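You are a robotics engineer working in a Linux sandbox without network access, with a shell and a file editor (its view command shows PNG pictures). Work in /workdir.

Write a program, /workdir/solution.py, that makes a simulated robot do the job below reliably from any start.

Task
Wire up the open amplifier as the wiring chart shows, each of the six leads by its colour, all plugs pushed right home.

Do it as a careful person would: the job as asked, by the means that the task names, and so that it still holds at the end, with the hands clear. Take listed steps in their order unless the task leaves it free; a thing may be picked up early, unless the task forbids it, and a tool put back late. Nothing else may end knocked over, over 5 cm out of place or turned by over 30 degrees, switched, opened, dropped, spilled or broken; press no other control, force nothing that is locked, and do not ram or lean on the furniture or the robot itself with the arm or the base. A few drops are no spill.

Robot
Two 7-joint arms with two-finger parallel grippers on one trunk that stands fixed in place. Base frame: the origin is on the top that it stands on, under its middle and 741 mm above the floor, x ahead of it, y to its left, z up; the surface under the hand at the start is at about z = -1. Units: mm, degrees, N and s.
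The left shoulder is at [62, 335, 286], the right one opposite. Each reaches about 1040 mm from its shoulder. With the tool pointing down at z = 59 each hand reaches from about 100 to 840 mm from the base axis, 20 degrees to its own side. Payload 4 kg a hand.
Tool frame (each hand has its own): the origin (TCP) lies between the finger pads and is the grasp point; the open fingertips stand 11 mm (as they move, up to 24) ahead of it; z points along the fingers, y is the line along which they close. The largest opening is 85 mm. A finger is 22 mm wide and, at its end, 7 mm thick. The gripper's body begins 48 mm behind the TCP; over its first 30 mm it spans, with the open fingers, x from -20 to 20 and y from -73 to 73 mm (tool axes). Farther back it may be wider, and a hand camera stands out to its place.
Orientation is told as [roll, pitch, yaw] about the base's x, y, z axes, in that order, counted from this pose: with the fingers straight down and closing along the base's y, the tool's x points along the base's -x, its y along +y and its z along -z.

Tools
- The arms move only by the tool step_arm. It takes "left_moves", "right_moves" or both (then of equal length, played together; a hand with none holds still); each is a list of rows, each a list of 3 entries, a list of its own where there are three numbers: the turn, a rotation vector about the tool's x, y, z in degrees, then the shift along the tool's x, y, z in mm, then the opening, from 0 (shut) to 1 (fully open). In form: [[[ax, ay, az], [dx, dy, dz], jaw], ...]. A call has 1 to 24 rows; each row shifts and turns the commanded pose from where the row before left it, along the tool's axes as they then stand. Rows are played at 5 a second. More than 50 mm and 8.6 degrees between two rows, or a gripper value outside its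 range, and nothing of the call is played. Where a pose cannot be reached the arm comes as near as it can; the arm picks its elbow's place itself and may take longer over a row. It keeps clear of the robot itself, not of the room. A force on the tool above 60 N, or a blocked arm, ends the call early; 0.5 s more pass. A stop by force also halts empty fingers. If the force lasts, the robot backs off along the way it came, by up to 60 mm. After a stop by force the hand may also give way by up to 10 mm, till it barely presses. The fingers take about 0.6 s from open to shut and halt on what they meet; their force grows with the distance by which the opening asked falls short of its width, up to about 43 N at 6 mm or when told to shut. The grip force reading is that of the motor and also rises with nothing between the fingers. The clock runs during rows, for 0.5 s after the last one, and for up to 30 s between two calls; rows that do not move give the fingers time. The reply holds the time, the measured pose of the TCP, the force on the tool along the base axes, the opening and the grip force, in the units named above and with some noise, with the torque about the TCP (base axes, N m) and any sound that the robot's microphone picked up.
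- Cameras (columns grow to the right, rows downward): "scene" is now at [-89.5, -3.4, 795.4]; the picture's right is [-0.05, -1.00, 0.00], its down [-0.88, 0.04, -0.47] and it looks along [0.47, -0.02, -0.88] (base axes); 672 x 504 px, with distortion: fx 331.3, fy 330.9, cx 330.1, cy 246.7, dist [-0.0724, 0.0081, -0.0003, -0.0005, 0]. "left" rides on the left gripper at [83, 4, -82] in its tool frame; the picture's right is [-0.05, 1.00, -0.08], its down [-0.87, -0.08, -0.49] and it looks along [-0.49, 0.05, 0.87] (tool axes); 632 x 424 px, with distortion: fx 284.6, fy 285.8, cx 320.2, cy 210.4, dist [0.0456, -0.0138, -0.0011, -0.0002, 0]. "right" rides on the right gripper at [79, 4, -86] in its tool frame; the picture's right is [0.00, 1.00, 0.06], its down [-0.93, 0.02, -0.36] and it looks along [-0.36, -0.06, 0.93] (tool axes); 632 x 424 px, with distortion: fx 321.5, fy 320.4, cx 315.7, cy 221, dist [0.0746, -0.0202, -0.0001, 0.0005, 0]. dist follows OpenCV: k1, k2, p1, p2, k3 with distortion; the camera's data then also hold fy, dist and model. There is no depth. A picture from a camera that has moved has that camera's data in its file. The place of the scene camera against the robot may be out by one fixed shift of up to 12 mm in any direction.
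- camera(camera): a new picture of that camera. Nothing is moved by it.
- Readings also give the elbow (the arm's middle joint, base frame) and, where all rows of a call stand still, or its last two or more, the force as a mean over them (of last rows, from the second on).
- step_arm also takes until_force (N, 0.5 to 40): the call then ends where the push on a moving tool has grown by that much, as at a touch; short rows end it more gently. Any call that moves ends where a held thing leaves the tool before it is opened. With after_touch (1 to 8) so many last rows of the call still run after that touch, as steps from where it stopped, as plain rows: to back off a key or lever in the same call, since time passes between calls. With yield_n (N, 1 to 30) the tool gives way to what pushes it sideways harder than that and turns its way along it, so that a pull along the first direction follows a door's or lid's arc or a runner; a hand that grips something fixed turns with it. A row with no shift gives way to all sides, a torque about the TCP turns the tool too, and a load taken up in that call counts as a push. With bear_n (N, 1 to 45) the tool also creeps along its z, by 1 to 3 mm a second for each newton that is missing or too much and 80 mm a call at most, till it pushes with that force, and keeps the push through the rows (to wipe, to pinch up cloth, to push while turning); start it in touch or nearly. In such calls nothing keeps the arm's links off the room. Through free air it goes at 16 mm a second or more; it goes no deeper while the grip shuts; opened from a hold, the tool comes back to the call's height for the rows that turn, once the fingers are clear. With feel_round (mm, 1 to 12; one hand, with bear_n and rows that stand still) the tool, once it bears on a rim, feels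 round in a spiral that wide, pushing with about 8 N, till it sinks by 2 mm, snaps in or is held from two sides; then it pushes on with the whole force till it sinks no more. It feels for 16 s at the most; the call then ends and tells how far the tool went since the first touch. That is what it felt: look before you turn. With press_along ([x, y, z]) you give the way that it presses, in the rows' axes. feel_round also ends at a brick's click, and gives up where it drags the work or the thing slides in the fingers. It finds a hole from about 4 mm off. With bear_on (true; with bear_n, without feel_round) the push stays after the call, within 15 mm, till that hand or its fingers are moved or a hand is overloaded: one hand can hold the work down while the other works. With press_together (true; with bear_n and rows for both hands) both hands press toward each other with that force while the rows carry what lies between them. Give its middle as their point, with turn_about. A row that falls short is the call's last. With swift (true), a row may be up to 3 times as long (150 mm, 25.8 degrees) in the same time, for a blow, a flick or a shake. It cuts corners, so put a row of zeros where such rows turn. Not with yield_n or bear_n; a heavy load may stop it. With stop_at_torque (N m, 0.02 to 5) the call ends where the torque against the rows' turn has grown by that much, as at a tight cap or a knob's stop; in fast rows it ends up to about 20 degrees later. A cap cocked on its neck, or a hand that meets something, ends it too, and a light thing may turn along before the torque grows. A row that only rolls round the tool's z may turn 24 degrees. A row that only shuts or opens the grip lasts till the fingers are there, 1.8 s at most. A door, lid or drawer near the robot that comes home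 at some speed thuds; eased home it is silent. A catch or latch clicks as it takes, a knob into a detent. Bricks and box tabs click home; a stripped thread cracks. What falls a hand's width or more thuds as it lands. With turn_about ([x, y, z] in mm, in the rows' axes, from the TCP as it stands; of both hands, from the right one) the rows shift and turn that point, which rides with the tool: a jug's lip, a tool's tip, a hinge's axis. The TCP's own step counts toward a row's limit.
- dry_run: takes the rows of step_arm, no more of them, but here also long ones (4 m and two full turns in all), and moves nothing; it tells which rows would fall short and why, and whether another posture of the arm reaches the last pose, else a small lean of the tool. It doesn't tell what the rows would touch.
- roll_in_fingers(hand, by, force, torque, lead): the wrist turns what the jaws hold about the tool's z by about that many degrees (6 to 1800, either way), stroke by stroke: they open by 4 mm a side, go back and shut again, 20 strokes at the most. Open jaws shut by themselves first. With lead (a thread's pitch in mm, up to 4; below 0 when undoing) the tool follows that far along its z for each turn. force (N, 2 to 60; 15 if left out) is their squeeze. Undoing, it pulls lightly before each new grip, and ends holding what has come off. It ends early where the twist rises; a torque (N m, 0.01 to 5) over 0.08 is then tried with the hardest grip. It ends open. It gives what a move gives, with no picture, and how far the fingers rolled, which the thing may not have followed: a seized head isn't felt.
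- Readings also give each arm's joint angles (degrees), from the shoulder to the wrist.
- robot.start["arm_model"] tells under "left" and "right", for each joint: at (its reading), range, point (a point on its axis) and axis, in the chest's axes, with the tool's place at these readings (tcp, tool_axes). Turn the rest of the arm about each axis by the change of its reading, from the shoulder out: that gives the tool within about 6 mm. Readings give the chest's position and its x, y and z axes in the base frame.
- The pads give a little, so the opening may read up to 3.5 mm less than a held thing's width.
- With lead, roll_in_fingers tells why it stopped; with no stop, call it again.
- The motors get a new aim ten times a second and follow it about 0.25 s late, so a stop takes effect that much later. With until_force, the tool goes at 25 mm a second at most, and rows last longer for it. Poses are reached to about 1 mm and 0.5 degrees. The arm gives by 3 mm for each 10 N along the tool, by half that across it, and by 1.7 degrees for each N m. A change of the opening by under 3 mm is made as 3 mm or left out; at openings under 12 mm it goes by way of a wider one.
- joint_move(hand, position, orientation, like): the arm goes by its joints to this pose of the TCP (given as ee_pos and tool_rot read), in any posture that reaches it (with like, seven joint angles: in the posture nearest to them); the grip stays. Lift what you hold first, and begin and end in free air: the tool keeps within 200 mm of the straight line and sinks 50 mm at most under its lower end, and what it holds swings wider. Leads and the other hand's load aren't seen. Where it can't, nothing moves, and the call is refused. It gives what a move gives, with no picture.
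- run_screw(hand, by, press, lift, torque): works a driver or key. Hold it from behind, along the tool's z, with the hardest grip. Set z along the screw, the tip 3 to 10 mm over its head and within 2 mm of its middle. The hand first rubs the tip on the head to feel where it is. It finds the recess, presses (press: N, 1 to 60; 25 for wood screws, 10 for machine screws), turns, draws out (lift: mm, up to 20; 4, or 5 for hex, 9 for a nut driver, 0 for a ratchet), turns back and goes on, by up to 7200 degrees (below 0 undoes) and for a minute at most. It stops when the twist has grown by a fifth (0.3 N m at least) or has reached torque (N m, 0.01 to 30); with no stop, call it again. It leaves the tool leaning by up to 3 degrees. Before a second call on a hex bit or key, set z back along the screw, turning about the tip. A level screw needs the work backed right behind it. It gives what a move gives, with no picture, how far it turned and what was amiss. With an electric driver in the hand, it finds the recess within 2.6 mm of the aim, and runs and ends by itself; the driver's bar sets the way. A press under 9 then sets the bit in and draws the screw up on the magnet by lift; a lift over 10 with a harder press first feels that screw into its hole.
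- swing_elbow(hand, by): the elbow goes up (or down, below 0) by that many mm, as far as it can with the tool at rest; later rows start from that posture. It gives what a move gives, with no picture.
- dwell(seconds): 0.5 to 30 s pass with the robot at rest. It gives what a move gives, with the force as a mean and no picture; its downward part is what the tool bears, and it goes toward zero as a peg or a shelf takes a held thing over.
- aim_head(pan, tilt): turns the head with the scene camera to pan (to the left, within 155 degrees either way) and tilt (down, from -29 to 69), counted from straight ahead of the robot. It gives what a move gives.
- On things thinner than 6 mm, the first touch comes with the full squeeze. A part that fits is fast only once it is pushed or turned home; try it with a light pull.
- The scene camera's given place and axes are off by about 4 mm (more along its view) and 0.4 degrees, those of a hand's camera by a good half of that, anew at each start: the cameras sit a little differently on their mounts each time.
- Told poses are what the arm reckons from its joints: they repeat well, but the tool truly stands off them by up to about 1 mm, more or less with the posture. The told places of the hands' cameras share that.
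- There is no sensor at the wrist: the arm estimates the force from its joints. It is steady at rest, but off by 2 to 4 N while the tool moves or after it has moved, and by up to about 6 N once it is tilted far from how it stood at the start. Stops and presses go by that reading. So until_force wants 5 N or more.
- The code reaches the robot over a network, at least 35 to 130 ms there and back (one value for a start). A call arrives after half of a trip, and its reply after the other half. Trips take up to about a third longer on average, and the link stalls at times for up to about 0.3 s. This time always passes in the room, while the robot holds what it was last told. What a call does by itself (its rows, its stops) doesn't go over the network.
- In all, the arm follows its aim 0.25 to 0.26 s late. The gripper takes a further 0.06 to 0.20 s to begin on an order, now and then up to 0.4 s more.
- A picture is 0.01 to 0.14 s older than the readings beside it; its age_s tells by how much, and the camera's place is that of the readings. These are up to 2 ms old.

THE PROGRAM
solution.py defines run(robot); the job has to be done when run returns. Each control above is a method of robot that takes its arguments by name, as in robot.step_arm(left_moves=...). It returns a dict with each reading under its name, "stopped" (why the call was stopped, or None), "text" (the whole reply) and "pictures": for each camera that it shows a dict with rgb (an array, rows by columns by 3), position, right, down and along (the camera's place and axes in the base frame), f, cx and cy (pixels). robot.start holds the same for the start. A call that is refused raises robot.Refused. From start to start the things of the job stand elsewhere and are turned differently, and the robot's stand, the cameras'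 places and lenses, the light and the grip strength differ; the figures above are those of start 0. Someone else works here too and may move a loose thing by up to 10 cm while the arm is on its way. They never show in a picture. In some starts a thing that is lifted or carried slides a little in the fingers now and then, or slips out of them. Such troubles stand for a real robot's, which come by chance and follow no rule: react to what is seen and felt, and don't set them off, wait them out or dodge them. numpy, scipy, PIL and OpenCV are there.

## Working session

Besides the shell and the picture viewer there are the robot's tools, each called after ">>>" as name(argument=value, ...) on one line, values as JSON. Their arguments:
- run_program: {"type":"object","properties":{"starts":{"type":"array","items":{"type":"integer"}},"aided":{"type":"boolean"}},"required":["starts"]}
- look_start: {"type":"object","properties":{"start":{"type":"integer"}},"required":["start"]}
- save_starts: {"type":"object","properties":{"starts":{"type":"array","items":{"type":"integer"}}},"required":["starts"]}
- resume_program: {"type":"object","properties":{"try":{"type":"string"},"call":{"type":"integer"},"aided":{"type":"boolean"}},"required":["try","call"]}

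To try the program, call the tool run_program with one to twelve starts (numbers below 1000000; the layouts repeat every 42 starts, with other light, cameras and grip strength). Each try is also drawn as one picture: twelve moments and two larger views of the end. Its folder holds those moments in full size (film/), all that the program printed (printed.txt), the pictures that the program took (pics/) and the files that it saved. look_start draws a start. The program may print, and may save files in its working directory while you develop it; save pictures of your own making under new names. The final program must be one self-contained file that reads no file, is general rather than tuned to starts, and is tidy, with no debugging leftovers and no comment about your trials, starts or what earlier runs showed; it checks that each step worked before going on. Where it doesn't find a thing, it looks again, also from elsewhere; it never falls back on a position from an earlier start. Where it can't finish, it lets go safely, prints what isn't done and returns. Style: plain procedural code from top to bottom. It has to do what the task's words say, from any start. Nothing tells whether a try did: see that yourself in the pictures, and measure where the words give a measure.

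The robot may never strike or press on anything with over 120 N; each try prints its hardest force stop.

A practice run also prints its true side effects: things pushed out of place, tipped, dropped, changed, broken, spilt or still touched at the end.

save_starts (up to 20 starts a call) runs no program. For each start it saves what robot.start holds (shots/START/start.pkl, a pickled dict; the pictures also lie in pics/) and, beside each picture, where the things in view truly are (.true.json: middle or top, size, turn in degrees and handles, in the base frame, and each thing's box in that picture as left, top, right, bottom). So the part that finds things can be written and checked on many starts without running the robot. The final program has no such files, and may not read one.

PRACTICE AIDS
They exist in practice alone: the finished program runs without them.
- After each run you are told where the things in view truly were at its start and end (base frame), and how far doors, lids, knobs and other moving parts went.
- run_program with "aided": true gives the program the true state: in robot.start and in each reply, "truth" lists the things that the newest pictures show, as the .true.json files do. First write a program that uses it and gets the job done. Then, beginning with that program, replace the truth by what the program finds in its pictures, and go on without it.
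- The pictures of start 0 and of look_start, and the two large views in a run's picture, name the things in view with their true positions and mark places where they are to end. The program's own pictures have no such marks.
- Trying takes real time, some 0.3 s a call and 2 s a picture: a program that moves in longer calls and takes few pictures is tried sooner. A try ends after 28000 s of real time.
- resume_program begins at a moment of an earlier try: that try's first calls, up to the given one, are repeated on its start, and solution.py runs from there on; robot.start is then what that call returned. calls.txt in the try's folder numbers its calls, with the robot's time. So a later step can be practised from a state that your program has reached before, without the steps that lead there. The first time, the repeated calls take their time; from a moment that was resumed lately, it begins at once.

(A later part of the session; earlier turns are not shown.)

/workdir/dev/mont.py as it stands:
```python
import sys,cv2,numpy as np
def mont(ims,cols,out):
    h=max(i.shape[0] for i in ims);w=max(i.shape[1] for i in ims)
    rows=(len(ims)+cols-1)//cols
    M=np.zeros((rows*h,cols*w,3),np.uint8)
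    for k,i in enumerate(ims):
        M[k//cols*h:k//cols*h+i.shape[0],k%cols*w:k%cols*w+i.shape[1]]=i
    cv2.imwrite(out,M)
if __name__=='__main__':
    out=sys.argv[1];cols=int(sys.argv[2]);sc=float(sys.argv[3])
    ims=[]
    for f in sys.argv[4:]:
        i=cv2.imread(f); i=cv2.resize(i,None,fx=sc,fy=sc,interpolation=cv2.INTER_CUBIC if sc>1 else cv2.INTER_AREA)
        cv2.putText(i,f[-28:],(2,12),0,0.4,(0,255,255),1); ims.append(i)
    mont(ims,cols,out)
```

View /workdir/dev/m0.png

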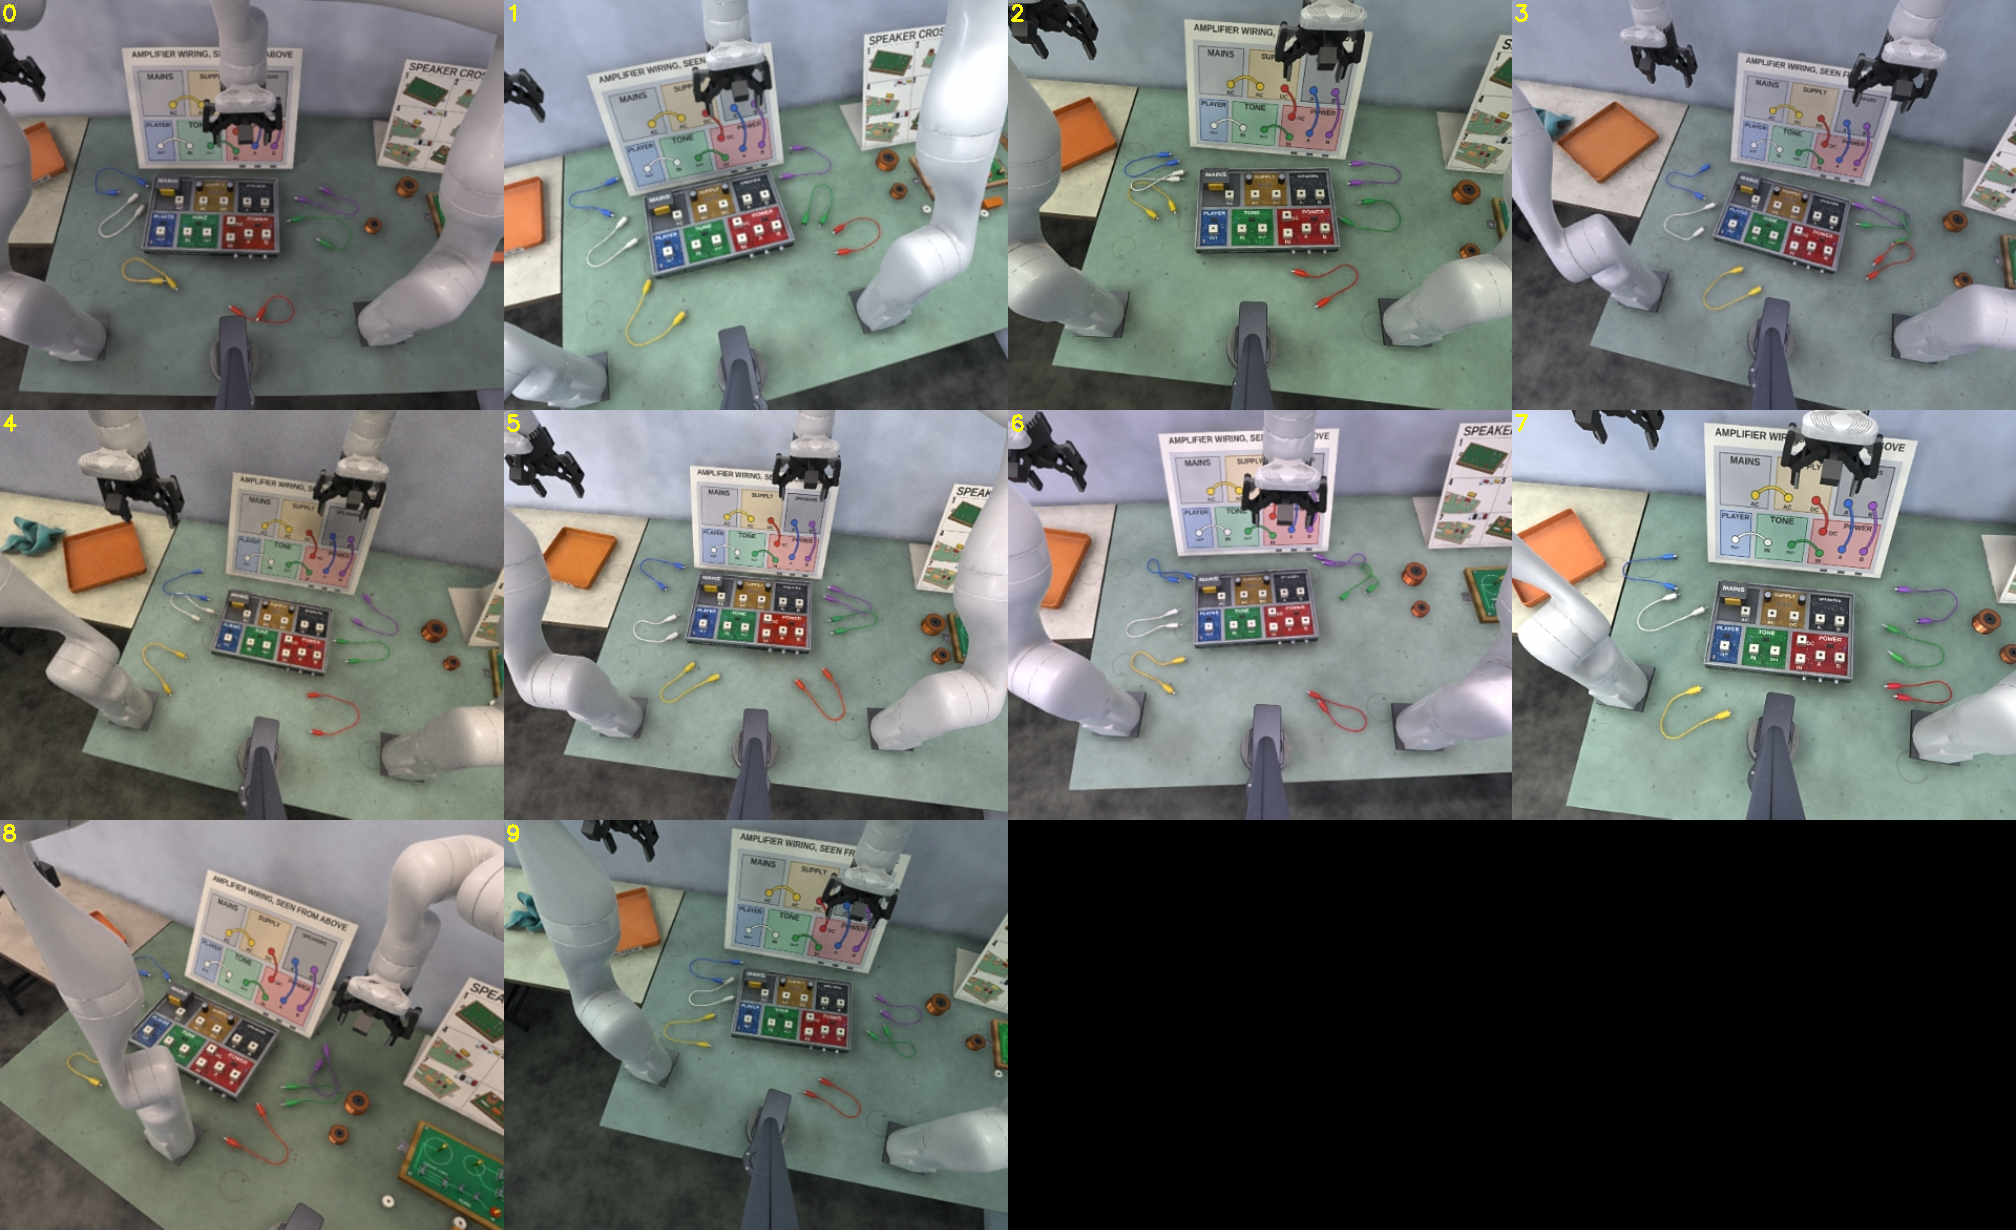

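View /workdir/dev/m1.png

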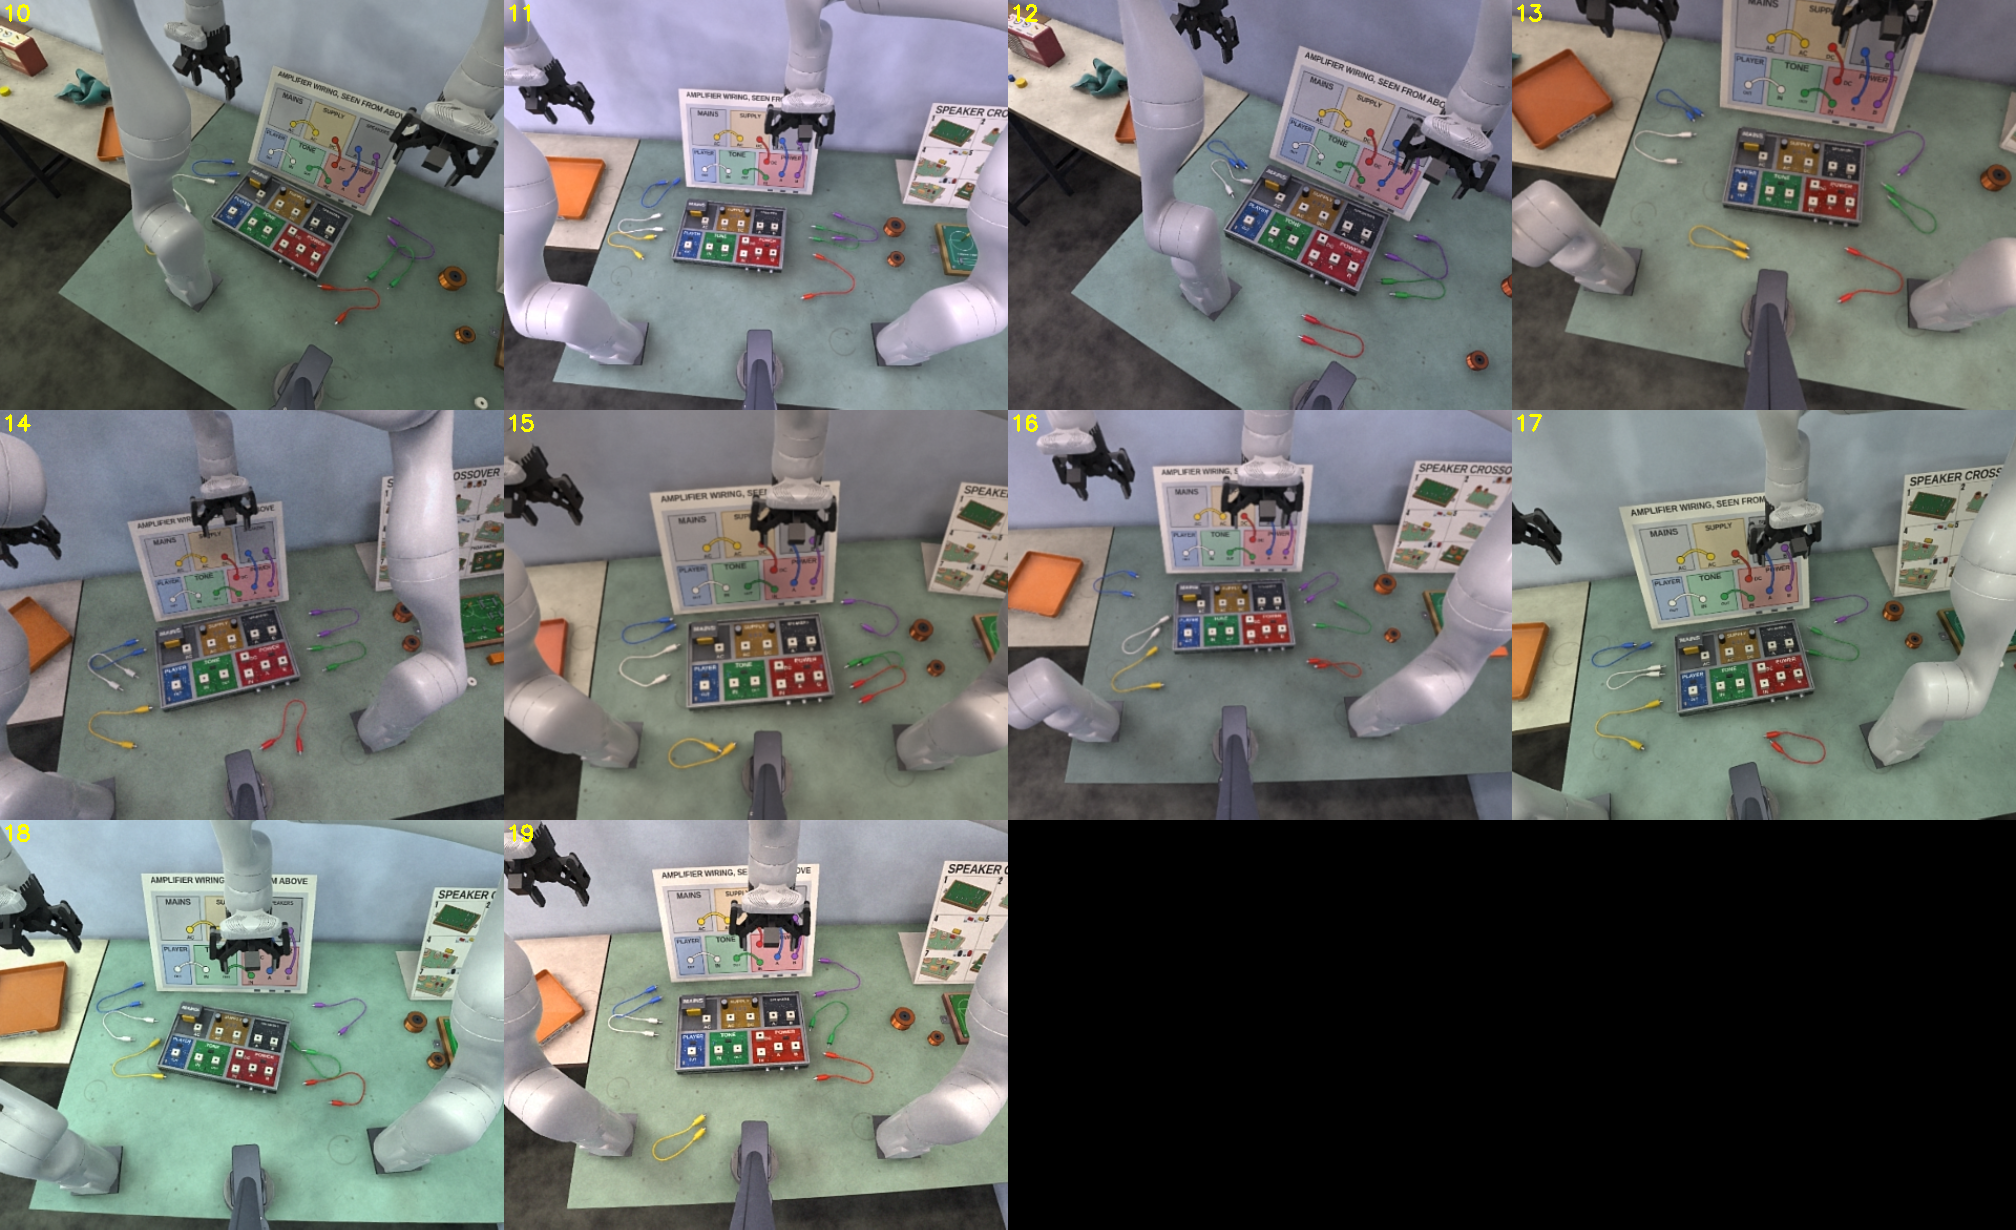

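```bash
cd /workdir; python3 - <<'E'
import json,glob,collections,pickle,numpy as np
c=collections.defaultdict(list)
for s in range(20):
    seen=set()
    for f in glob.glob(f'shots/{s}/pics/*.true.json'):
        for t in json.load(open(f))['things']:
            k=(t['name'],tuple(t.get('centre',t.get('top',[]))))
            if k in seen: continue
            seen.add(k); c[t['name']].append((s,t))
for k,v in c.items():
    print(k,len(v))
    if 'plug' not in k and 'lead' not in k:
        for x in v[:4]: print('   ',x)
    elif 'plug' in k:
        print('   ',set(tuple(x[1]['size']) for x in v)); P=np.array([x[1]['centre'] for x in v]); print('   ',P.min(0),P.max(0), sorted(set(x[1].get('tilt') for x in v)))
for s in range(20):
    S=pickle.load(open(f'shots/{s}/start.pkl','rb'))
    print(s,S['left_ee_pos'],S['right_ee_pos'],S['left_joint angles'],S['right_joint angles'],S['head pan, tilt'],S['chest position'],[ (round(p['f']),p['rgb'].shape[:2]) for p in S['pictures'].values()],S['pictures']['scene']['position'])
E
```

```text
yellow lead 18
yellow plug 36
    {(13.0, 13.0, 43.0), (12.0, 12.0, 39.0), (14.0, 14.0, 43.0), (13.0, 13.0, 42.0), (14.0, 14.0, 45.0), (13.0, 13.0, 41.0), (14.0, 14.0, 44.0)}
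    [37. 54. -4.] [382. 590.   6.] [90]
red lead 20
red plug 40
    {(13.0, 13.0, 43.0), (12.0, 12.0, 39.0), (14.0, 14.0, 43.0), (13.0, 13.0, 42.0), (14.0, 14.0, 45.0), (13.0, 13.0, 41.0), (14.0, 14.0, 44.0)}
    [  59. -315.   -4.] [301. 215.   6.] [84, 90, 91]
white lead 20
white plug 40
    {(14.0, 14.0, 50.0), (14.0, 14.0, 49.0), (13.0, 13.0, 45.0), (12.0, 12.0, 44.0), (14.0, 14.0, 48.0), (13.0, 13.0, 47.0), (12.0, 12.0, 43.0), (13.0, 13.0, 46.0)}
    [219. 158.  -4.] [453. 720.   6.] [86, 90]
green lead 20
green plug 40
    {(14.0, 14.0, 50.0), (14.0, 14.0, 49.0), (13.0, 13.0, 45.0), (12.0, 12.0, 44.0), (14.0, 14.0, 48.0), (13.0, 13.0, 47.0), (12.0, 12.0, 43.0), (13.0, 13.0, 46.0)}
    [ 231. -318.   -4.] [415. 176.   6.] [89, 90]
blue lead 20
blue plug 40
    {(13.0, 13.0, 43.0), (12.0, 12.0, 39.0), (14.0, 14.0, 43.0), (13.0, 13.0, 42.0), (14.0, 14.0, 45.0), (13.0, 13.0, 41.0), (14.0, 14.0, 44.0)}
    [318. 180.  -4.] [581. 750.   6.] [89, 90]
purple lead 20
purple plug 4
    {(13.0, 13.0, 42.0), (14.0, 14.0, 45.0)}
    [388. -33.   1.] [514.  36.   5.] [89, 90]
wiring chart 1
    (10, {'name': 'wiring chart', 'centre': [571.0, 254.0, 120.0], 'size': [397.0, 182.0, 251.0], 'yaw': -86.0, 'tilt': 0, 'foot_top_z': [-5.0, 245.0], 'box': [336, 92, 498, 236]})
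open amplifier 1
    (12, {'name': 'open amplifier', 'centre': [328.0, 245.0, 31.0], 'size': [346.0, 236.0, 67.0], 'yaw': -81.0, 'tilt': 0, 'foot_top_z': [-2.0, 65.0], 'box': [305, 186, 464, 313]})
0 [549.7, 459.0, 256.7] [374.4, -33.8, 275.7] [19.1, 39.3, 63.9, 78.6, -35.1, 83.1, -136.9] [38.3, 18.8, -6.7, 89.7, 2.3, 71.6, 134.7] [-2.7, 61.9] [0.0, 0.0, 285.8] [(331, (504, 672)), (322, (424, 632)), (285, (424, 632))] [-89.5  -3.4 795.4]
1 [506.0, 319.0, 320.8] [448.3, -100.8, 302.1] [-39.7, 39.3, -80.0, 79.3, 38.8, 92.2, 144.5] [10.4, 23.0, -30.0, 81.9, 11.5, 78.2, 139.2] [-13.9, 62.0] [-0.2, 0.0, 285.9] [(336, (504, 672)), (283, (424, 632)), (285, (424, 632))] [-91.5 -16.9 795.4]
2 [494.3, 370.9, 315.8] [448.7, -99.8, 316.2] [40.0, 29.9, 74.4, 85.2, -28.8, 86.5, -145.8] [13.6, 21.9, -25.3, 79.8, 9.3, 80.3, 141.2] [1.8, 65.0] [0.0, -0.0, 286.0] [(340, (504, 672)), (313, (424, 632)), (323, (424, 632))] [-93.7   2.  791.8]
3 [523.7, 344.7, 243.1] [439.4, -136.1, 327.9] [-40.4, 42.2, -71.1, 86.2, 40.1, 80.3, 147.2] [-0.2, 20.2, -39.1, 82.7, 12.7, 81.5, 141.0] [10.7, 64.1] [0.0, -0.3, 285.8] [(309, (504, 672)), (276, (424, 632)), (275, (424, 632))] [-93.6  12.5 792.8]
4 [356.9, 289.6, 343.7] [535.1, -92.4, 264.1] [99.8, -18.5, 72.1, 102.6, 17.7, 83.6, 149.4] [11.4, 35.2, -28.2, 69.5, 16.1, 79.1, 141.9] [10.6, 64.4] [-0.1, -0.0, 285.6] [(304, (504, 672)), (258, (424, 632)), (322, (424, 632))] [-93.9  12.3 792.6]
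5 [520.9, 483.5, 294.0] [536.2, -89.8, 288.3] [3.5, 27.1, 35.9, 77.6, -15.7, 80.2, -147.9] [12.5, 34.6, -27.4, 65.7, 15.3, 83.1, 142.5] [2.7, 63.2] [0.0, 0.1, 285.7] [(298, (504, 672)), (327, (424, 632)), (332, (424, 632))] [-91.2   3.3 793.9]
6 [473.4, 447.7, 263.9] [376.1, -12.7, 284.8] [22.7, 25.2, 57.1, 93.3, -21.9, 73.6, -141.7] [43.8, 20.2, -1.6, 85.8, 0.6, 73.9, 134.5] [2.6, 65.7] [0.1, 0.1, 285.8] [(335, (504, 672)), (293, (424, 632)), (322, (424, 632))] [-94.8   3.  791. ]
7 [426.2, 337.8, 313.2] [375.5, -14.2, 318.3] [119.1, -38.8, 79.9, 97.7, 38.2, 90.2, 138.1] [42.9, 19.1, -2.5, 81.1, 0.6, 79.8, 134.4] [9.7, 68.8] [0.1, -0.0, 285.9] [(362, (504, 672)), (318, (424, 632)), (304, (424, 632))] [-100.1   10.1  787.7]
8 [166.8, 662.1, 357.5] [369.1, 72.2, 268.4] [-54.8, 4.7, 19.5, 92.5, -1.6, 83.1, -105.5] [53.0, 28.7, 1.1, 75.4, -0.6, 75.8, 128.2] [33.8, 55.8] [0.1, 0.1, 286.0] [(344, (504, 672)), (312, (424, 632)), (325, (424, 632))] [-94.6  43.9 803.5]
9 [421.9, 463.9, 321.2] [458.8, -33.3, 248.3] [25.9, 15.4, 60.6, 93.2, -13.7, 79.4, -143.5] [28.3, 29.0, -13.2, 79.8, 6.7, 72.0, 137.9] [18.9, 68.8] [0.2, 0.1, 285.6] [(300, (504, 672)), (344, (424, 632)), (277, (424, 632))] [-102.6   19.6  787.6]
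10 [395.4, 486.6, 299.4] [376.1, 8.1, 351.7] [12.2, 11.1, 45.4, 98.6, -8.1, 73.8, -145.1] [47.9, 20.7, 1.8, 72.6, -0.6, 86.7, 133.8] [33.4, 59.4] [0.1, 0.0, 285.7] [(322, (504, 672)), (258, (424, 632)), (282, (424, 632))] [-98.1  40.7 798.7]
11 [556.8, 472.4, 256.6] [452.5, -83.3, 276.8] [6.1, 33.5, 39.2, 75.8, -20.8, 77.8, -147.3] [13.8, 25.2, -27.9, 83.0, 11.9, 74.7, 137.4] [-0.4, 60.8] [-0.1, -0.1, 285.8] [(300, (504, 672)), (305, (424, 632)), (278, (424, 632))] [-8.790e+01 -4.000e-01  7.968e+02]
12 [429.7, 594.2, 305.2] [373.2, 46.7, 312.6] [-20.5, 20.8, 22.3, 82.2, -7.9, 78.5, -136.9] [50.3, 25.1, 0.3, 73.1, -0.2, 81.8, 130.0] [36.1, 59.8] [-0.1, -0.2, 285.7] [(350, (504, 672)), (259, (424, 632)), (316, (424, 632))] [-100.6   43.4  798.2]
13 [380.5, 257.8, 325.6] [442.6, -124.0, 285.5] [-53.0, 22.1, -88.7, 98.5, 22.3, 81.7, 141.0] [4.2, 22.2, -34.7, 87.2, 12.9, 74.8, 139.8] [6.5, 68.8] [0.0, 0.1, 285.7] [(366, (504, 672)), (269, (424, 632)), (278, (424, 632))] [-99.6   6.8 787.6]
14 [546.4, 335.2, 275.8] [535.5, -90.9, 260.9] [37.5, 38.2, 70.6, 80.7, -35.8, 85.6, -148.5] [11.4, 35.6, -28.4, 69.5, 16.3, 79.0, 141.4] [-15.0, 58.5] [0.1, 0.1, 286.0] [(318, (504, 672)), (304, (424, 632)), (308, (424, 632))] [-87.3 -19.6 799.9]
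15 [439.2, 425.5, 294.4] [374.2, -39.0, 302.7] [31.4, 18.0, 61.3, 96.2, -16.3, 75.5, -147.1] [37.9, 17.3, -6.5, 86.8, 2.0, 76.0, 135.4] [0.5, 62.9] [0.1, -0.0, 285.8] [(339, (504, 672)), (286, (424, 632)), (309, (424, 632))] [-9.070e+01  6.000e-01  7.943e+02]
16 [473.6, 265.9, 332.8] [372.0, -55.5, 342.7] [-34.6, 29.3, -70.7, 82.8, 27.5, 86.9, 145.0] [33.6, 14.8, -10.1, 82.9, 2.6, 82.6, 136.2] [-1.0, 63.6] [-0.1, -0.0, 285.8] [(300, (504, 672)), (326, (424, 632)), (287, (424, 632))] [-91.8  -1.2 793.4]
17 [460.4, 288.5, 339.3] [422.9, -178.6, 269.3] [-40.7, 27.9, -73.9, 84.6, 26.7, 87.4, 147.5] [-13.4, 20.5, -48.5, 96.3, 15.9, 70.7, 141.3] [-15.0, 57.6] [0.0, -0.2, 285.8] [(335, (504, 672)), (332, (424, 632)), (286, (424, 632))] [-86.2 -19.8 801. ]
18 [420.1, 344.3, 313.2] [374.8, -31.3, 277.6] [119.8, -45.0, 73.1, 98.6, 42.8, 95.6, 132.1] [40.0, 18.8, -4.6, 89.3, 1.5, 71.9, 135.3] [-3.8, 61.1] [0.0, -0.0, 286.0] [(332, (504, 672)), (292, (424, 632)), (272, (424, 632))] [-88.3  -4.8 796.5]
19 [469.4, 395.9, 316.8] [375.0, -23.6, 288.3] [32.9, 20.5, 59.8, 88.9, -17.8, 80.8, -151.7] [41.9, 19.1, -3.1, 86.8, 1.1, 74.1, 135.1] [0.8, 65.5] [0.0, -0.0, 285.9] [(319, (504, 672)), (304, (424, 632)), (277, (424, 632))] [-94.4   1.  791.2]
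```

```bash
cd /workdir; cat > dev/base.py <<'E'
import time, pickle
import numpy as np, cv2
from scipy.spatial.transform import Rotation as Rot
R0=np.diag([-1.,1.,-1.])
UP=np.array([0,0,1.])
class S: pass
def pose(r,h):
    return np.array(r[h+'_ee_pos'],float), Rot.from_euler('xyz',r[h+'_tool_rot'],degrees=True).as_matrix()@R0
def rpy(R): return Rot.from_matrix(R@R0).as_euler('xyz',degrees=True)
def Rof(r,p,y): return Rot.from_euler('xyz',[r,p,y],degrees=True).as_matrix()@R0
def rows_to(p,R,p1,R1,jaw,step=45,turn=8):
    rv=Rot.from_matrix(R.T@R1).as_rotvec()
    n=max(1,int(np.ceil(max(np.linalg.norm(p1-p)/step,np.degrees(np.linalg.norm(rv))/turn))))
    rows=[]
    for i in range(n):
        Ri=R@Rot.from_rotvec(rv*i/n).as_matrix()
        rows.append([np.degrees(rv/n).tolist(),(Ri.T@(p1-p)/n).tolist(),float(jaw)])
    return rows
def step(robot,h,rows,**k):
    S.r=robot.step_arm(**{h+'_moves':rows},**k); return S.r
def go(robot,h,p1,R1,jaw,step_=45,turn=8,**k):
    p,R=pose(S.r,h)
    rows=rows_to(p,R,np.array(p1,float),R1,jaw,step_,turn)
    for i in range(0,len(rows),24):
        r=step(robot,h,rows[i:i+24],**k)
        if r['stopped']: print('STOP',r['stopped']); break
    p,R=pose(S.r,h)
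    print('go',h,np.round(p1,1),'err',np.round(p-p1,1),np.round(np.degrees(Rot.from_matrix(R@R1.T).as_rotvec()),2),'t',r['time'],'gap',r[h+'_finger_gap'],'F',r[h+'_contact_force'],'q',r[h+'_joint angles'])
    return r
def keep(name,obj): pickle.dump(obj,open(name+'.pkl','wb'))
E
cat > dev/e1.py <<'E'
def run(robot):
    S.r=robot.start
    print([m for m in dir(robot) if not m.startswith('_')])
    t=time.time()
    r=go(robot,'right',[380,40,200],Rof(0,0,0),1)
    print(time.time()-t, r['text'], list(r.keys()), list(r['pictures'].keys()))
    for x in r.get('truth',[]): print(x)
    t=time.time()
    c=robot.camera(camera='right'); print(time.time()-t,c['text'],list(c.keys())); keep('a0',c)
    print(c.get('truth'))
    for i,(p,a) in enumerate([([400,40,200],(0,21,0)),([330,-30,110],(0,21,0)),([330,110,110],(0,21,0)),([390,-30,110],(0,0,0)),([390,110,110],(0,0,0)),([250,30,110],(0,-25,0)),([340,-210,60],(0,0,0)),([420,-200,60],(0,0,0))]):
        go(robot,'right',p,Rof(*a),1)
        c=robot.camera(camera='right'); keep(f'b{i}',c)
        print(c.get('truth'))
E
cat dev/base.py dev/e1.py > solution.py
```

```text
(no output)
```

>>> run_program(starts=[0], aided=true)

```text
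start 0: the program ran to its end; ended at 18 s after 18 calls; force stops 0; side effects: none; picture: runs/003_start0/film.png
truly, at the start (base frame, mm): yellow lead middle [219.0, 217.0, 2.0]; yellow plug middle [190.0, 173.0, 5.0], turned 163.0 degrees; yellow plug middle [180.0, 138.0, 5.0], turned -49.0 degrees; red lead middle [103.0, -96.0, 1.0]; red plug middle [110.0, -8.0, 5.0], turned 142.0 degrees; red plug middle [99.0, -64.0, 5.0], turned -132.0 degrees; white lead middle [355.0, 295.0, 2.0]; white plug middle [391.0, 230.0, 5.0], turned 87.0 degrees; white plug middle [429.0, 251.0, 5.0], turned -138.0 degrees; green lead middle [308.0, -272.0, 2.0]; green plug middle [271.0, -236.0, 5.0], turned -37.0 degrees; green plug middle [341.0, -173.0, 5.0], turned 20.0 degrees; blue lead middle [500.0, 327.0, 2.0]; blue plug middle [449.0, 311.0, 5.0], turned -180.0 degrees; blue plug middle [476.0, 232.0, 5.0], turned 138.0 degrees; purple lead middle [379.0, -297.0, 2.0]
truly, at the end (base frame, mm): yellow lead middle [219.0, 217.0, 2.0]; yellow plug middle [190.0, 173.0, 5.0], turned 163.0 degrees; yellow plug middle [180.0, 138.0, 5.0], turned -49.0 degrees; red lead middle [103.0, -96.0, 1.0]; red plug middle [110.0, -8.0, 5.0], turned 142.0 degrees; red plug middle [99.0, -64.0, 5.0], turned -132.0 degrees; white lead middle [355.0, 295.0, 2.0]; white plug middle [391.0, 230.0, 5.0], turned 87.0 degrees; white plug middle [429.0, 251.0, 5.0], turned -138.0 degrees; green lead middle [308.0, -272.0, 2.0]; green plug middle [271.0, -236.0, 5.0], turned -37.0 degrees; green plug middle [341.0, -173.0, 5.0], turned 20.0 degrees; blue lead middle [500.0, 327.0, 2.0]; blue plug middle [449.0, 311.0, 5.0], turned -180.0 degrees; blue plug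 middle [476.0, 232.0, 5.0], turned 138.0 degrees; purple lead middle [379.0, -297.0, 2.0]
60] err [ 0.6 -0.5 -0.2] [ 0.   0.  -0.1] t 17.7 gap 85.1 F [-1.8, -0.2, -0.3] q [10.5, 33.3, -12.5, 117.1, 13.3, 30.9, 147.5]
[{'name': 'yellow lead', 'centre': [219.0, 217.0, 2.0], 'corners': [[196.0, 151.0, 5.0], [196.0, 151.0, 5.0], [251.0, 237.0, 0.0], [220.0, 261.0, 1.0]], 'top_z': 5.0}, {'name': 'yellow plug', 'centre': [190.0, 173.0, 5.0], 'size': [13.0, 13.0, 43.0], 'yaw': 163.0, 'tilt': 90, 'foot_top_z': [-1.0, 12.0]}, {'name': 'yellow plug', 'centre': [180.0, 138.0, 5.0], 'size': [13.0, 13.0, 43.0], 'yaw': -49.0, 'tilt': 90, 'foot_top_z': [-2.0, 12.0]}, {'name': 'red lead', 'centre': [103.0, -96.0, 1.0], 'corners': [[90.0, -38.0, 3.0], [100.0, -140.0, 1.0], [138.0, -117.0, 0.0], [98.0, -24.0, 5.0]], 'top_z': 5.0}, {'name': 'red plug', 'centre': [110.0, -8.0, 5.0], 'size': [13.0, 13.0, 43.0], 'yaw': 142.0, 'tilt': 90, 'foot_top_z': [-2.0, 12.0]}, {'name': 'red plug', 'centre': [99.0, -64.0, 5.0], 'size': [13.0, 13.0, 43.0], 'yaw': -132.0, 'tilt': 91, 'foot_top_z': [-2.0, 13.0]}, {'name': 'white lead', 'centre': [355.0, 295.0, 2.0], 'corners': [[316.0, 313.0, 0.0], [372.0, 242.0, 5.0], [413.0, 267.0, 5.0], [341.0, 335.0, 0.0]], 'top_z': 5.0}, {'name': 'white plug', 'centre': [391.0, 230.0, 5.0], 'size': [13.0, 13.0, 47.0], 'yaw': 87.0, 'tilt': 90, 'foot_top_z': [-1.0, 12.0]}, {'name': 'white plug', 'centre': [429.0, 251.0, 5.0], 'size': [13.0, 13.0, 47.0], 'yaw': -138.0, 'tilt': 90, 'foot_top_z': [-2.0, 12.0]}, {'name': 'green lead', 'centre': [308.0, -272.0, 2.0], 'corners': [[248.0, -268.0, 4.0], [295.0, -311.0, 0.0], [340.0, -279.0, 0.0], [345.0, -195.0, 5.0]], 'top_z': 5.0}, {'name': 'green plug', 'centre': [271.0, -236.0, 5.0], 'size': [13.0, 13.0, 47.0], 'yaw': -37.0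, 'tilt': 90, 'foot_top_z': [-2.0, 13.0]}, {'name': 'green plug', 'centre': [341.0, -173.0, 5.0], 'size': [13.0, 13.0, 47.0], 'yaw': 20.0, 'tilt': 90, 'foot_top_z': [-1.0, 12.0]}, {'name': 'blue lead', 'centre': [500.0, 327.0, 2.0], 'corners': [[449.0, 348.0, 4.0], [489.0, 247.0, 5.0], [534.0, 323.0, 1.0], [515.0, 367.0, 0.0]], 'top_z': 5.0}, {'name': 'blue plug', 'centre': [449.0, 311.0, 5.0], 'size': [13.0, 13.0, 43.0], 'yaw': -180.0, 'tilt': 90, 'foot_top_z': [-2.0, 13.0]}, {'name': 'blue plug', 'centre': [476.0, 232.0, 5.0], 'size': [13.0, 13.0, 43.0], 'yaw': 138.0, 'tilt': 90, 'foot_top_z': [-2.0, 12.0]}, {'name': 'purple lead', 'centre': [379.0, -297.0, 2.0], 'corners': [[353.0, -333.0, 1.0], [379.0, -346.0, 0.0], [394.0, -217.0, 5.0], [394.0, -217.0, 5.0]], 'top_z': 5.0}]
```

```bash
cd /workdir; ls -R runs/003_start0 | head -80; cut -c1-400 runs/003_start0/printed.txt; cat runs/003_start0/calls.txt | cut -c1-200
```

```text
runs/003_start0:
a0.pkl
b0.pkl
b1.pkl
b2.pkl
b3.pkl
b4.pkl
b5.pkl
b6.pkl
b7.pkl
calls.txt
film
film.png
pics
printed.txt
solution.py

runs/003_start0/film:
00_0s.png
01_0s.png
02_6s.png
03_6s.png
04_6s.png
05_11s.png
06_11s.png
07_18s.png
08_18s.png
09_18s.png
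10_18s.png
11_18s.png

runs/003_start0/pics:
000_left.json
000_left.png
000_right.json
000_right.png
000_scene.json
000_scene.png
002_right.json
002_right.png
004_right.json
004_right.png
007_right.json
007_right.png
009_right.json
009_right.png
011_right.json
011_right.png
014_right.json
014_right.png
016_right.json
016_right.png
018_right.json
018_right.png
021_right.json
021_right.png
['Refused', 'start']
go right [380  40 200] err [-0.3 -0.9  0.7] [0. 0. 0.] t 1.9 gap 85.1 F [-1.7, -0.4, 0.2] q [44.0, 30.0, -7.8, 87.0, 4.4, 63.3, 127.4]
0.9781370162963867 time: 1.9
left_ee_pos: [549.7, 459.0, 256.7]
left_tool_rot: [-0.2, -0.1, 0.3]
left_contact_force: [0.1, -0.1, 0.0]
left_ft_torque: [0.0, 0.02, 0.0]
left_finger_gap: 85.1
left_grasp_force: 0.0
left_joint angles: [19.1, 39.3, 63.9, 78.6, -35.1, 83.1, -136.9]
left_elbow: [318.8, 250.0, 608.1]
right_ee_pos: [379.7, 39.1, 200.7]
right_tool_rot: [0.0, 0.0, 0.0]
right_contact_force: [-1.7, -0.4, 0.2]
right_ft_torque: [0.13, -0.15, 0.0]
right_finger_gap: 85.1
right_grasp_force: 0.1
right_joint angles: [44.0, 30.0, -7.8, 87.0, 4.4, 63.3, 127.4]
right_elbow: [214.0, -188.0, 650.9]
right joints allow a turn about the tool's z of: [360.0, -90.0]
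chest position: [0.0, 0.0, 285.8]
chest axes: [[1.0, 0.0, 0.0], [0.0, 1.0, 0.0], [0.0, 0.0, 1.0]]
head pan, tilt: [-2.7, 61.9] ['stopped', 'text', 'time', 'left_ee_pos', 'left_tool_rot', 'left_contact_force', 'left_ft_torque', 'left_finger_gap', 'left_grasp_force', 'left_joint angles', 'left_elbow', 'right_ee_pos', 'right_tool_rot', 'right_contact_force', 'right_ft_torque', 'right_finger_gap', 'right_grasp_force', 'right_joint angles', 'right_elbow', "right joints allow a turn about the tool's
{'name': 'yellow lead', 'centre': [219.0, 217.0, 2.0], 'corners': [[196.0, 151.0, 5.0], [196.0, 151.0, 5.0], [251.0, 237.0, 0.0], [220.0, 261.0, 1.0]], 'top_z': 5.0}
{'name': 'yellow plug', 'centre': [190.0, 173.0, 5.0], 'size': [13.0, 13.0, 43.0], 'yaw': 163.0, 'tilt': 90, 'foot_top_z': [-1.0, 12.0]}
{'name': 'yellow plug', 'centre': [180.0, 138.0, 5.0], 'size': [13.0, 13.0, 43.0], 'yaw': -49.0, 'tilt': 90, 'foot_top_z': [-2.0, 12.0]}
{'name': 'red lead', 'centre': [103.0, -96.0, 1.0], 'corners': [[90.0, -38.0, 3.0], [100.0, -140.0, 1.0], [138.0, -117.0, 0.0], [98.0, -24.0, 5.0]], 'top_z': 5.0}
{'name': 'red plug', 'centre': [110.0, -8.0, 5.0], 'size': [13.0, 13.0, 43.0], 'yaw': 142.0, 'tilt': 90, 'foot_top_z': [-2.0, 12.0]}
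{'name': 'red plug', 'centre': [99.0, -64.0, 5.0], 'size': [13.0, 13.0, 43.0], 'yaw': -132.0, 'tilt': 91, 'foot_top_z': [-2.0, 13.0]}
{'name': 'white lead', 'centre': [355.0, 295.0, 2.0], 'corners': [[316.0, 313.0, 0.0], [372.0, 242.0, 5.0], [413.0, 267.0, 5.0], [341.0, 335.0, 0.0]], 'top_z': 5.0}
{'name': 'white plug', 'centre': [391.0, 230.0, 5.0], 'size': [13.0, 13.0, 47.0], 'yaw': 87.0, 'tilt': 90, 'foot_top_z': [-1.0, 12.0]}
{'name': 'white plug', 'centre': [429.0, 251.0, 5.0], 'size': [13.0, 13.0, 47.0], 'yaw': -138.0, 'tilt': 90, 'foot_top_z': [-2.0, 12.0]}
{'name': 'green lead', 'centre': [308.0, -272.0, 2.0], 'corners': [[248.0, -268.0, 4.0], [295.0, -311.0, 0.0], [340.0, -279.0, 0.0], [345.0, -195.0, 5.0]], 'top_z': 5.0}
{'name': 'green plug', 'centre': [271.0, -236.0, 5.0], 'size': [13.0, 13.0, 47.0], 'yaw': -37.0, 'tilt': 90, 'foot_top_z': [-2.0, 13.0]}
{'name': 'green plug', 'centre': [341.0, -173.0, 5.0], 'size': [13.0, 13.0, 47.0], 'yaw': 20.0, 'tilt': 90, 'foot_top_z': [-1.0, 12.0]}
{'name': 'blue lead', 'centre': [500.0, 327.0, 2.0], 'corners': [[449.0, 348.0, 4.0], [489.0, 247.0, 5.0], [534.0, 323.0, 1.0], [515.0, 367.0, 0.0]], 'top_z': 5.0}
{'name': 'blue plug', 'centre': [449.0, 311.0, 5.0], 'size': [13.0, 13.0, 43.0], 'yaw': -180.0, 'tilt': 90, 'foot_top_z': [-2.0, 13.0]}
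{'name': 'blue plug', 'centre': [476.0, 232.0, 5.0], 'size': [13.0, 13.0, 43.0], 'yaw': 138.0, 'tilt': 90, 'foot_top_z': [-2.0, 12.0]}
{'name': 'purple lead', 'centre': [379.0, -297.0, 2.0], 'corners': [[353.0, -333.0, 1.0], [379.0, -346.0, 0.0], [394.0, -217.0, 5.0], [394.0, -217.0, 5.0]], 'top_z': 5.0}
0.5685262680053711 taken ['stopped', 'text', 'taken', 'truth', 'pictures']
[{'name': 'yellow lead', 'centre': [219.0, 217.0, 2.0], 'corners': [[196.0, 151.0, 5.0], [196.0, 151.0, 5.0], [251.0, 237.0, 0.0], [220.0, 261.0, 1.0]], 'top_z': 5.0}, {'name': 'yellow plug', 'centre': [190.0, 173.0, 5.0], 'size': [13.0, 13.0, 43.0], 'yaw': 163.0, 'tilt': 90, 'foot_top_z': [-1.0, 12.0]}, {'name': 'yellow plug', 'centre': [180.0, 138.0, 5.0], 'size': [13.0, 13.0, 43.0], 'yaw': -49.
go right [400  40 200] err [ 0.5  0.8 -1.1] [ 0.28 -0.1   0.09] t 4.0 gap 85.1 F [-1.5, -2.1, 0.9] q [33.3, 43.8, -12.2, 66.2, -5.9, 86.0, 138.1]
[{'name': 'yellow lead', 'centre': [219.0, 217.0, 2.0], 'corners': [[196.0, 151.0, 5.0], [196.0, 151.0, 5.0], [251.0, 237.0, 0.0], [220.0, 261.0, 1.0]], 'top_z': 5.0}, {'name': 'yellow plug', 'centre': [190.0, 173.0, 5.0], 'size': [13.0, 13.0, 43.0], 'yaw': 163.0, 'tilt': 90, 'foot_top_z': [-1.0, 12.0]}, {'name': 'yellow plug', 'centre': [180.0, 138.0, 5.0], 'size': [13.0, 13.0, 43.0], 'yaw': -49.
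go right [330 -30 110] err [-0.5 -0.7  1.4] [-0.19 -0.1   0.07] t 5.6 gap 85.1 F [-0.3, -0.9, 0.0] q [30.3, 38.7, -12.3, 95.8, -6.5, 62.4, 142.8]
[{'name': 'yellow lead', 'centre': [219.0, 217.0, 2.0], 'corners': [[196.0, 151.0, 5.0], [196.0, 151.0, 5.0], [251.0, 237.0, 0.0], [220.0, 261.0, 1.0]], 'top_z': 5.0}, {'name': 'yellow plug', 'centre': [190.0, 173.0, 5.0], 'size': [13.0, 13.0, 43.0], 'yaw': 163.0, 'tilt': 90, 'foot_top_z': [-1.0, 12.0]}, {'name': 'yellow plug', 'centre': [180.0, 138.0, 5.0], 'size': [13.0, 13.0, 43.0], 'yaw': -49.
go right [330 110 110] err [ 0.7 -0.6 -0.9] [-0.19  0.    0.07] t 7.9 gap 85.1 F [-1.8, -1.1, 0.6] q [43.1, 49.4, -11.5, 72.8, -7.8, 71.9, 131.7]
[{'name': 'yellow lead', 'centre': [219.0, 217.0, 2.0], 'corners': [[196.0, 151.0, 5.0], [196.0, 151.0, 5.0], [251.0, 237.0, 0.0], [220.0, 261.0, 1.0]], 'top_z': 5.0}, {'name': 'yellow plug', 'centre': [190.0, 173.0, 5.0], 'size': [13.0, 13.0, 43.0], 'yaw': 163.0, 'tilt': 90, 'foot_top_z': [-1.0, 12.0]}, {'name': 'yellow plug', 'centre': [180.0, 138.0, 5.0], 'size': [13.0, 13.0, 43.0], 'yaw': -49.
go right [390 -30 110] err [-0.9  0.2  0.1] [ 0.1  0.4 -0.4] t 9.6 gap 85.1 F [-1.6, -0.3, -0.8] q [38.8, 32.5, -4.6, 102.6, 3.0, 45.4, 134.9]
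[{'name': 'yellow lead', 'centre': [219.0, 217.0, 2.0], 'corners': [[196.0, 151.0, 5.0], [196.0, 151.0, 5.0], [251.0, 237.0, 0.0], [220.0, 261.0, 1.0]], 'top_z': 5.0}, {'name': 'yellow plug', 'centre': [190.0, 173.0, 5.0], 'size': [13.0, 13.0, 43.0], 'yaw': 163.0, 'tilt': 90, 'foot_top_z': [-1.0, 12.0]}, {'name': 'yellow plug', 'centre': [180.0, 138.0, 5.0], 'size': [13.0, 13.0, 43.0], 'yaw': -49.
go right [390 110 110] err [-0.4  0.7 -1.2] [-0.2 -0.   0.2] t 11.1 gap 85.1 F [-0.3, -0.4, 0.0] q [51.0, 43.5, -3.8, 80.0, 3.2, 56.7, 124.7]
[{'name': 'yellow lead', 'centre': [219.0, 217.0, 2.0], 'corners': [[196.0, 151.0, 5.0], [196.0, 151.0, 5.0], [251.0, 237.0, 0.0], [220.0, 261.0, 1.0]], 'top_z': 5.0}, {'name': 'yellow plug', 'centre': [190.0, 173.0, 5.0], 'size': [13.0, 13.0, 43.0], 'yaw': 163.0, 'tilt': 90, 'foot_top_z': [-1.0, 12.0]}, {'name': 'yellow plug', 'centre': [180.0, 138.0, 5.0], 'size': [13.0, 13.0, 43.0], 'yaw': -49.
go right [250  30 110] err [ 0.4 -0.5 -1. ] [ 0.09 -0.3   0.04] t 13.6 gap 85.1 F [-1.7, 0.0, -0.6] q [96.8, 29.1, 21.8, 120.7, 29.8, 29.8, 76.3]
[{'name': 'yellow lead', 'centre': [219.0, 217.0, 2.0], 'corners': [[196.0, 151.0, 5.0], [196.0, 151.0, 5.0], [251.0, 237.0, 0.0], [220.0, 261.0, 1.0]], 'top_z': 5.0}, {'name': 'yellow plug', 'centre': [190.0, 173.0, 5.0], 'size': [13.0, 13.0, 43.0], 'yaw': 163.0, 'tilt': 90, 'foot_top_z': [-1.0, 12.0]}, {'name': 'yellow plug', 'centre': [180.0, 138.0, 5.0], 'size': [13.0, 13.0, 43.0], 'yaw': -49.
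go right [ 340 -210   60] err [-1.1  0.9  0.6] [ 0.2  0.1 -0. ] t 15.8 gap 85.1 F [-1.5, 0.3, 0.1] q [13.4, 27.4, -12.4, 131.4, 14.4, 22.5, 142.2]
[{'name': 'yellow lead', 'centre': [219.0, 217.0, 2.0], 'corners': [[196.0, 151.0, 5.0], [196.0, 151.0, 5.0], [251.0, 237.0, 0.0], [220.0, 261.0, 1.0]], 'top_z': 5.0}, {'name': 'yellow plug', 'centre': [190.0, 173.0, 5.0], 'size': [13.0, 13.0, 43.0], 'yaw': 163.0, 'tilt': 90, 'foot_top_z': [-1.0, 12.0]}, {'name': 'yellow plug', 'centre': [180.0, 138.0, 5.0], 'size': [13.0, 13.0, 43.0], 'yaw': -49.
go right [ 420 -200   60] err [ 0.6 -0.5 -0.2] [ 0.   0.  -0.1] t 17.7 gap 85.1 F [-1.8, -0.2, -0.3] q [10.5, 33.3, -12.5, 117.1, 13.3, 30.9, 147.5]
[{'name': 'yellow lead', 'centre': [219.0, 217.0, 2.0], 'corners': [[196.0, 151.0, 5.0], [196.0, 151.0, 5.0], [251.0, 237.0, 0.0], [220.0, 261.0, 1.0]], 'top_z': 5.0}, {'name': 'yellow plug', 'centre': [190.0, 173.0, 5.0], 'size': [13.0, 13.0, 43.0], 'yaw': 163.0, 'tilt': 90, 'foot_top_z': [-1.0, 12.0]}, {'name': 'yellow plug', 'centre': [180.0, 138.0, 5.0], 'size': [13.0, 13.0, 43.0], 'yaw': -49.
1 1.9 s step_arm
2 2.0 s camera
3 4.0 s step_arm
4 4.2 s camera
5 5.6 s step_arm
6 5.7 s camera
7 7.9 s step_arm
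8 8.0 s camera
9 9.6 s step_arm
10 9.7 s camera
11 11.1 s step_arm
12 11.2 s camera
13 13.6 s step_arm
14 13.7 s camera
15 15.8 s step_arm
16 15.9 s camera
17 17.7 s step_arm
18 17.8 s camera
```

View /workdir/runs/003_start0/film.png

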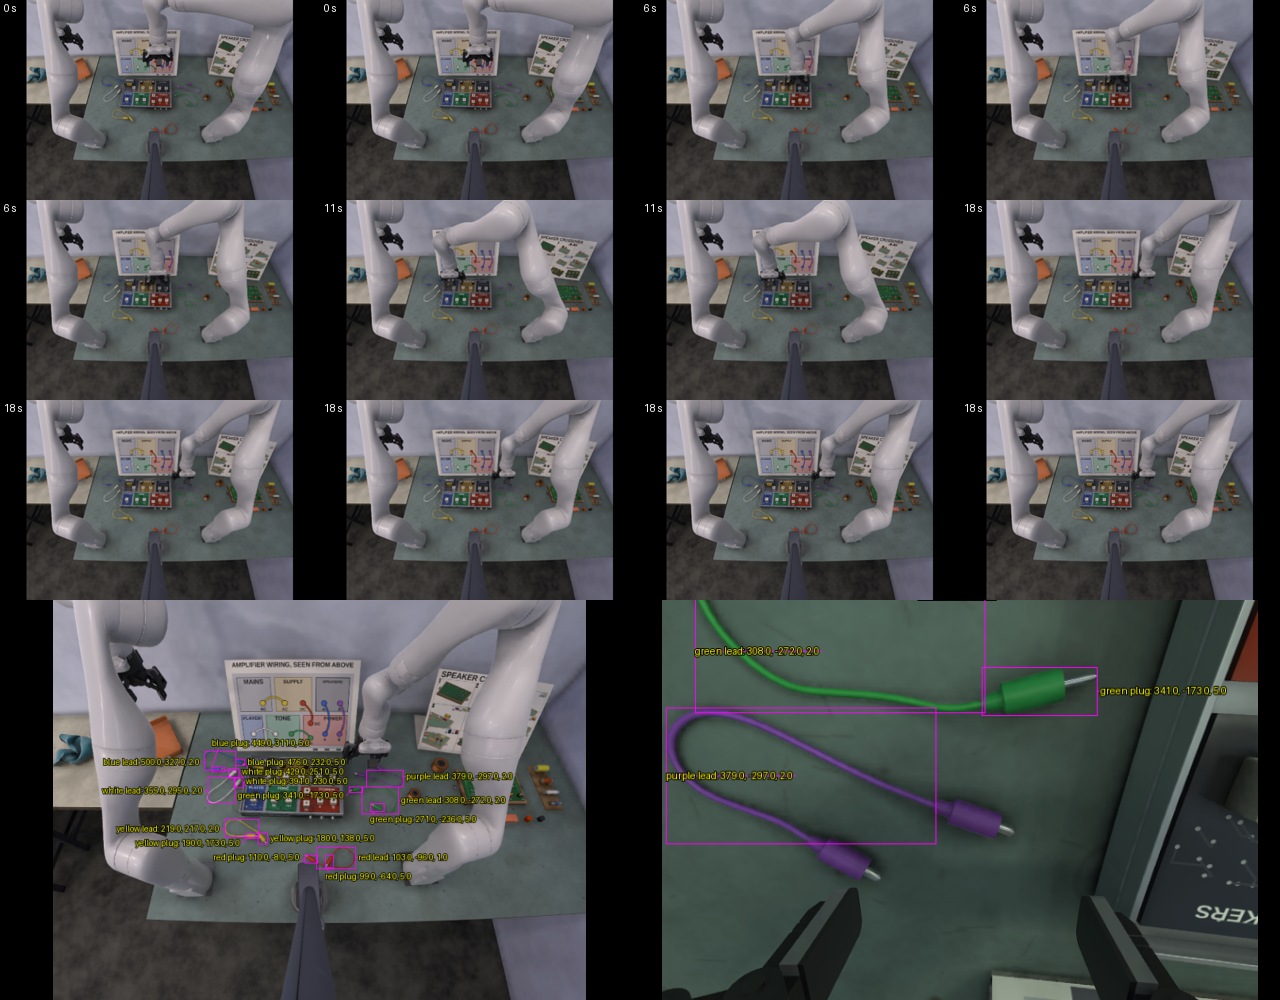

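```bash
cd /workdir; P=runs/003_start0/pics; python3 dev/mont.py dev/m.png 2 1.5 $P/004_right.png $P/007_right.png $P/009_right.png $P/014_right.png $P/016_right.png $P/018_right.png
```

```text
(no output)
```

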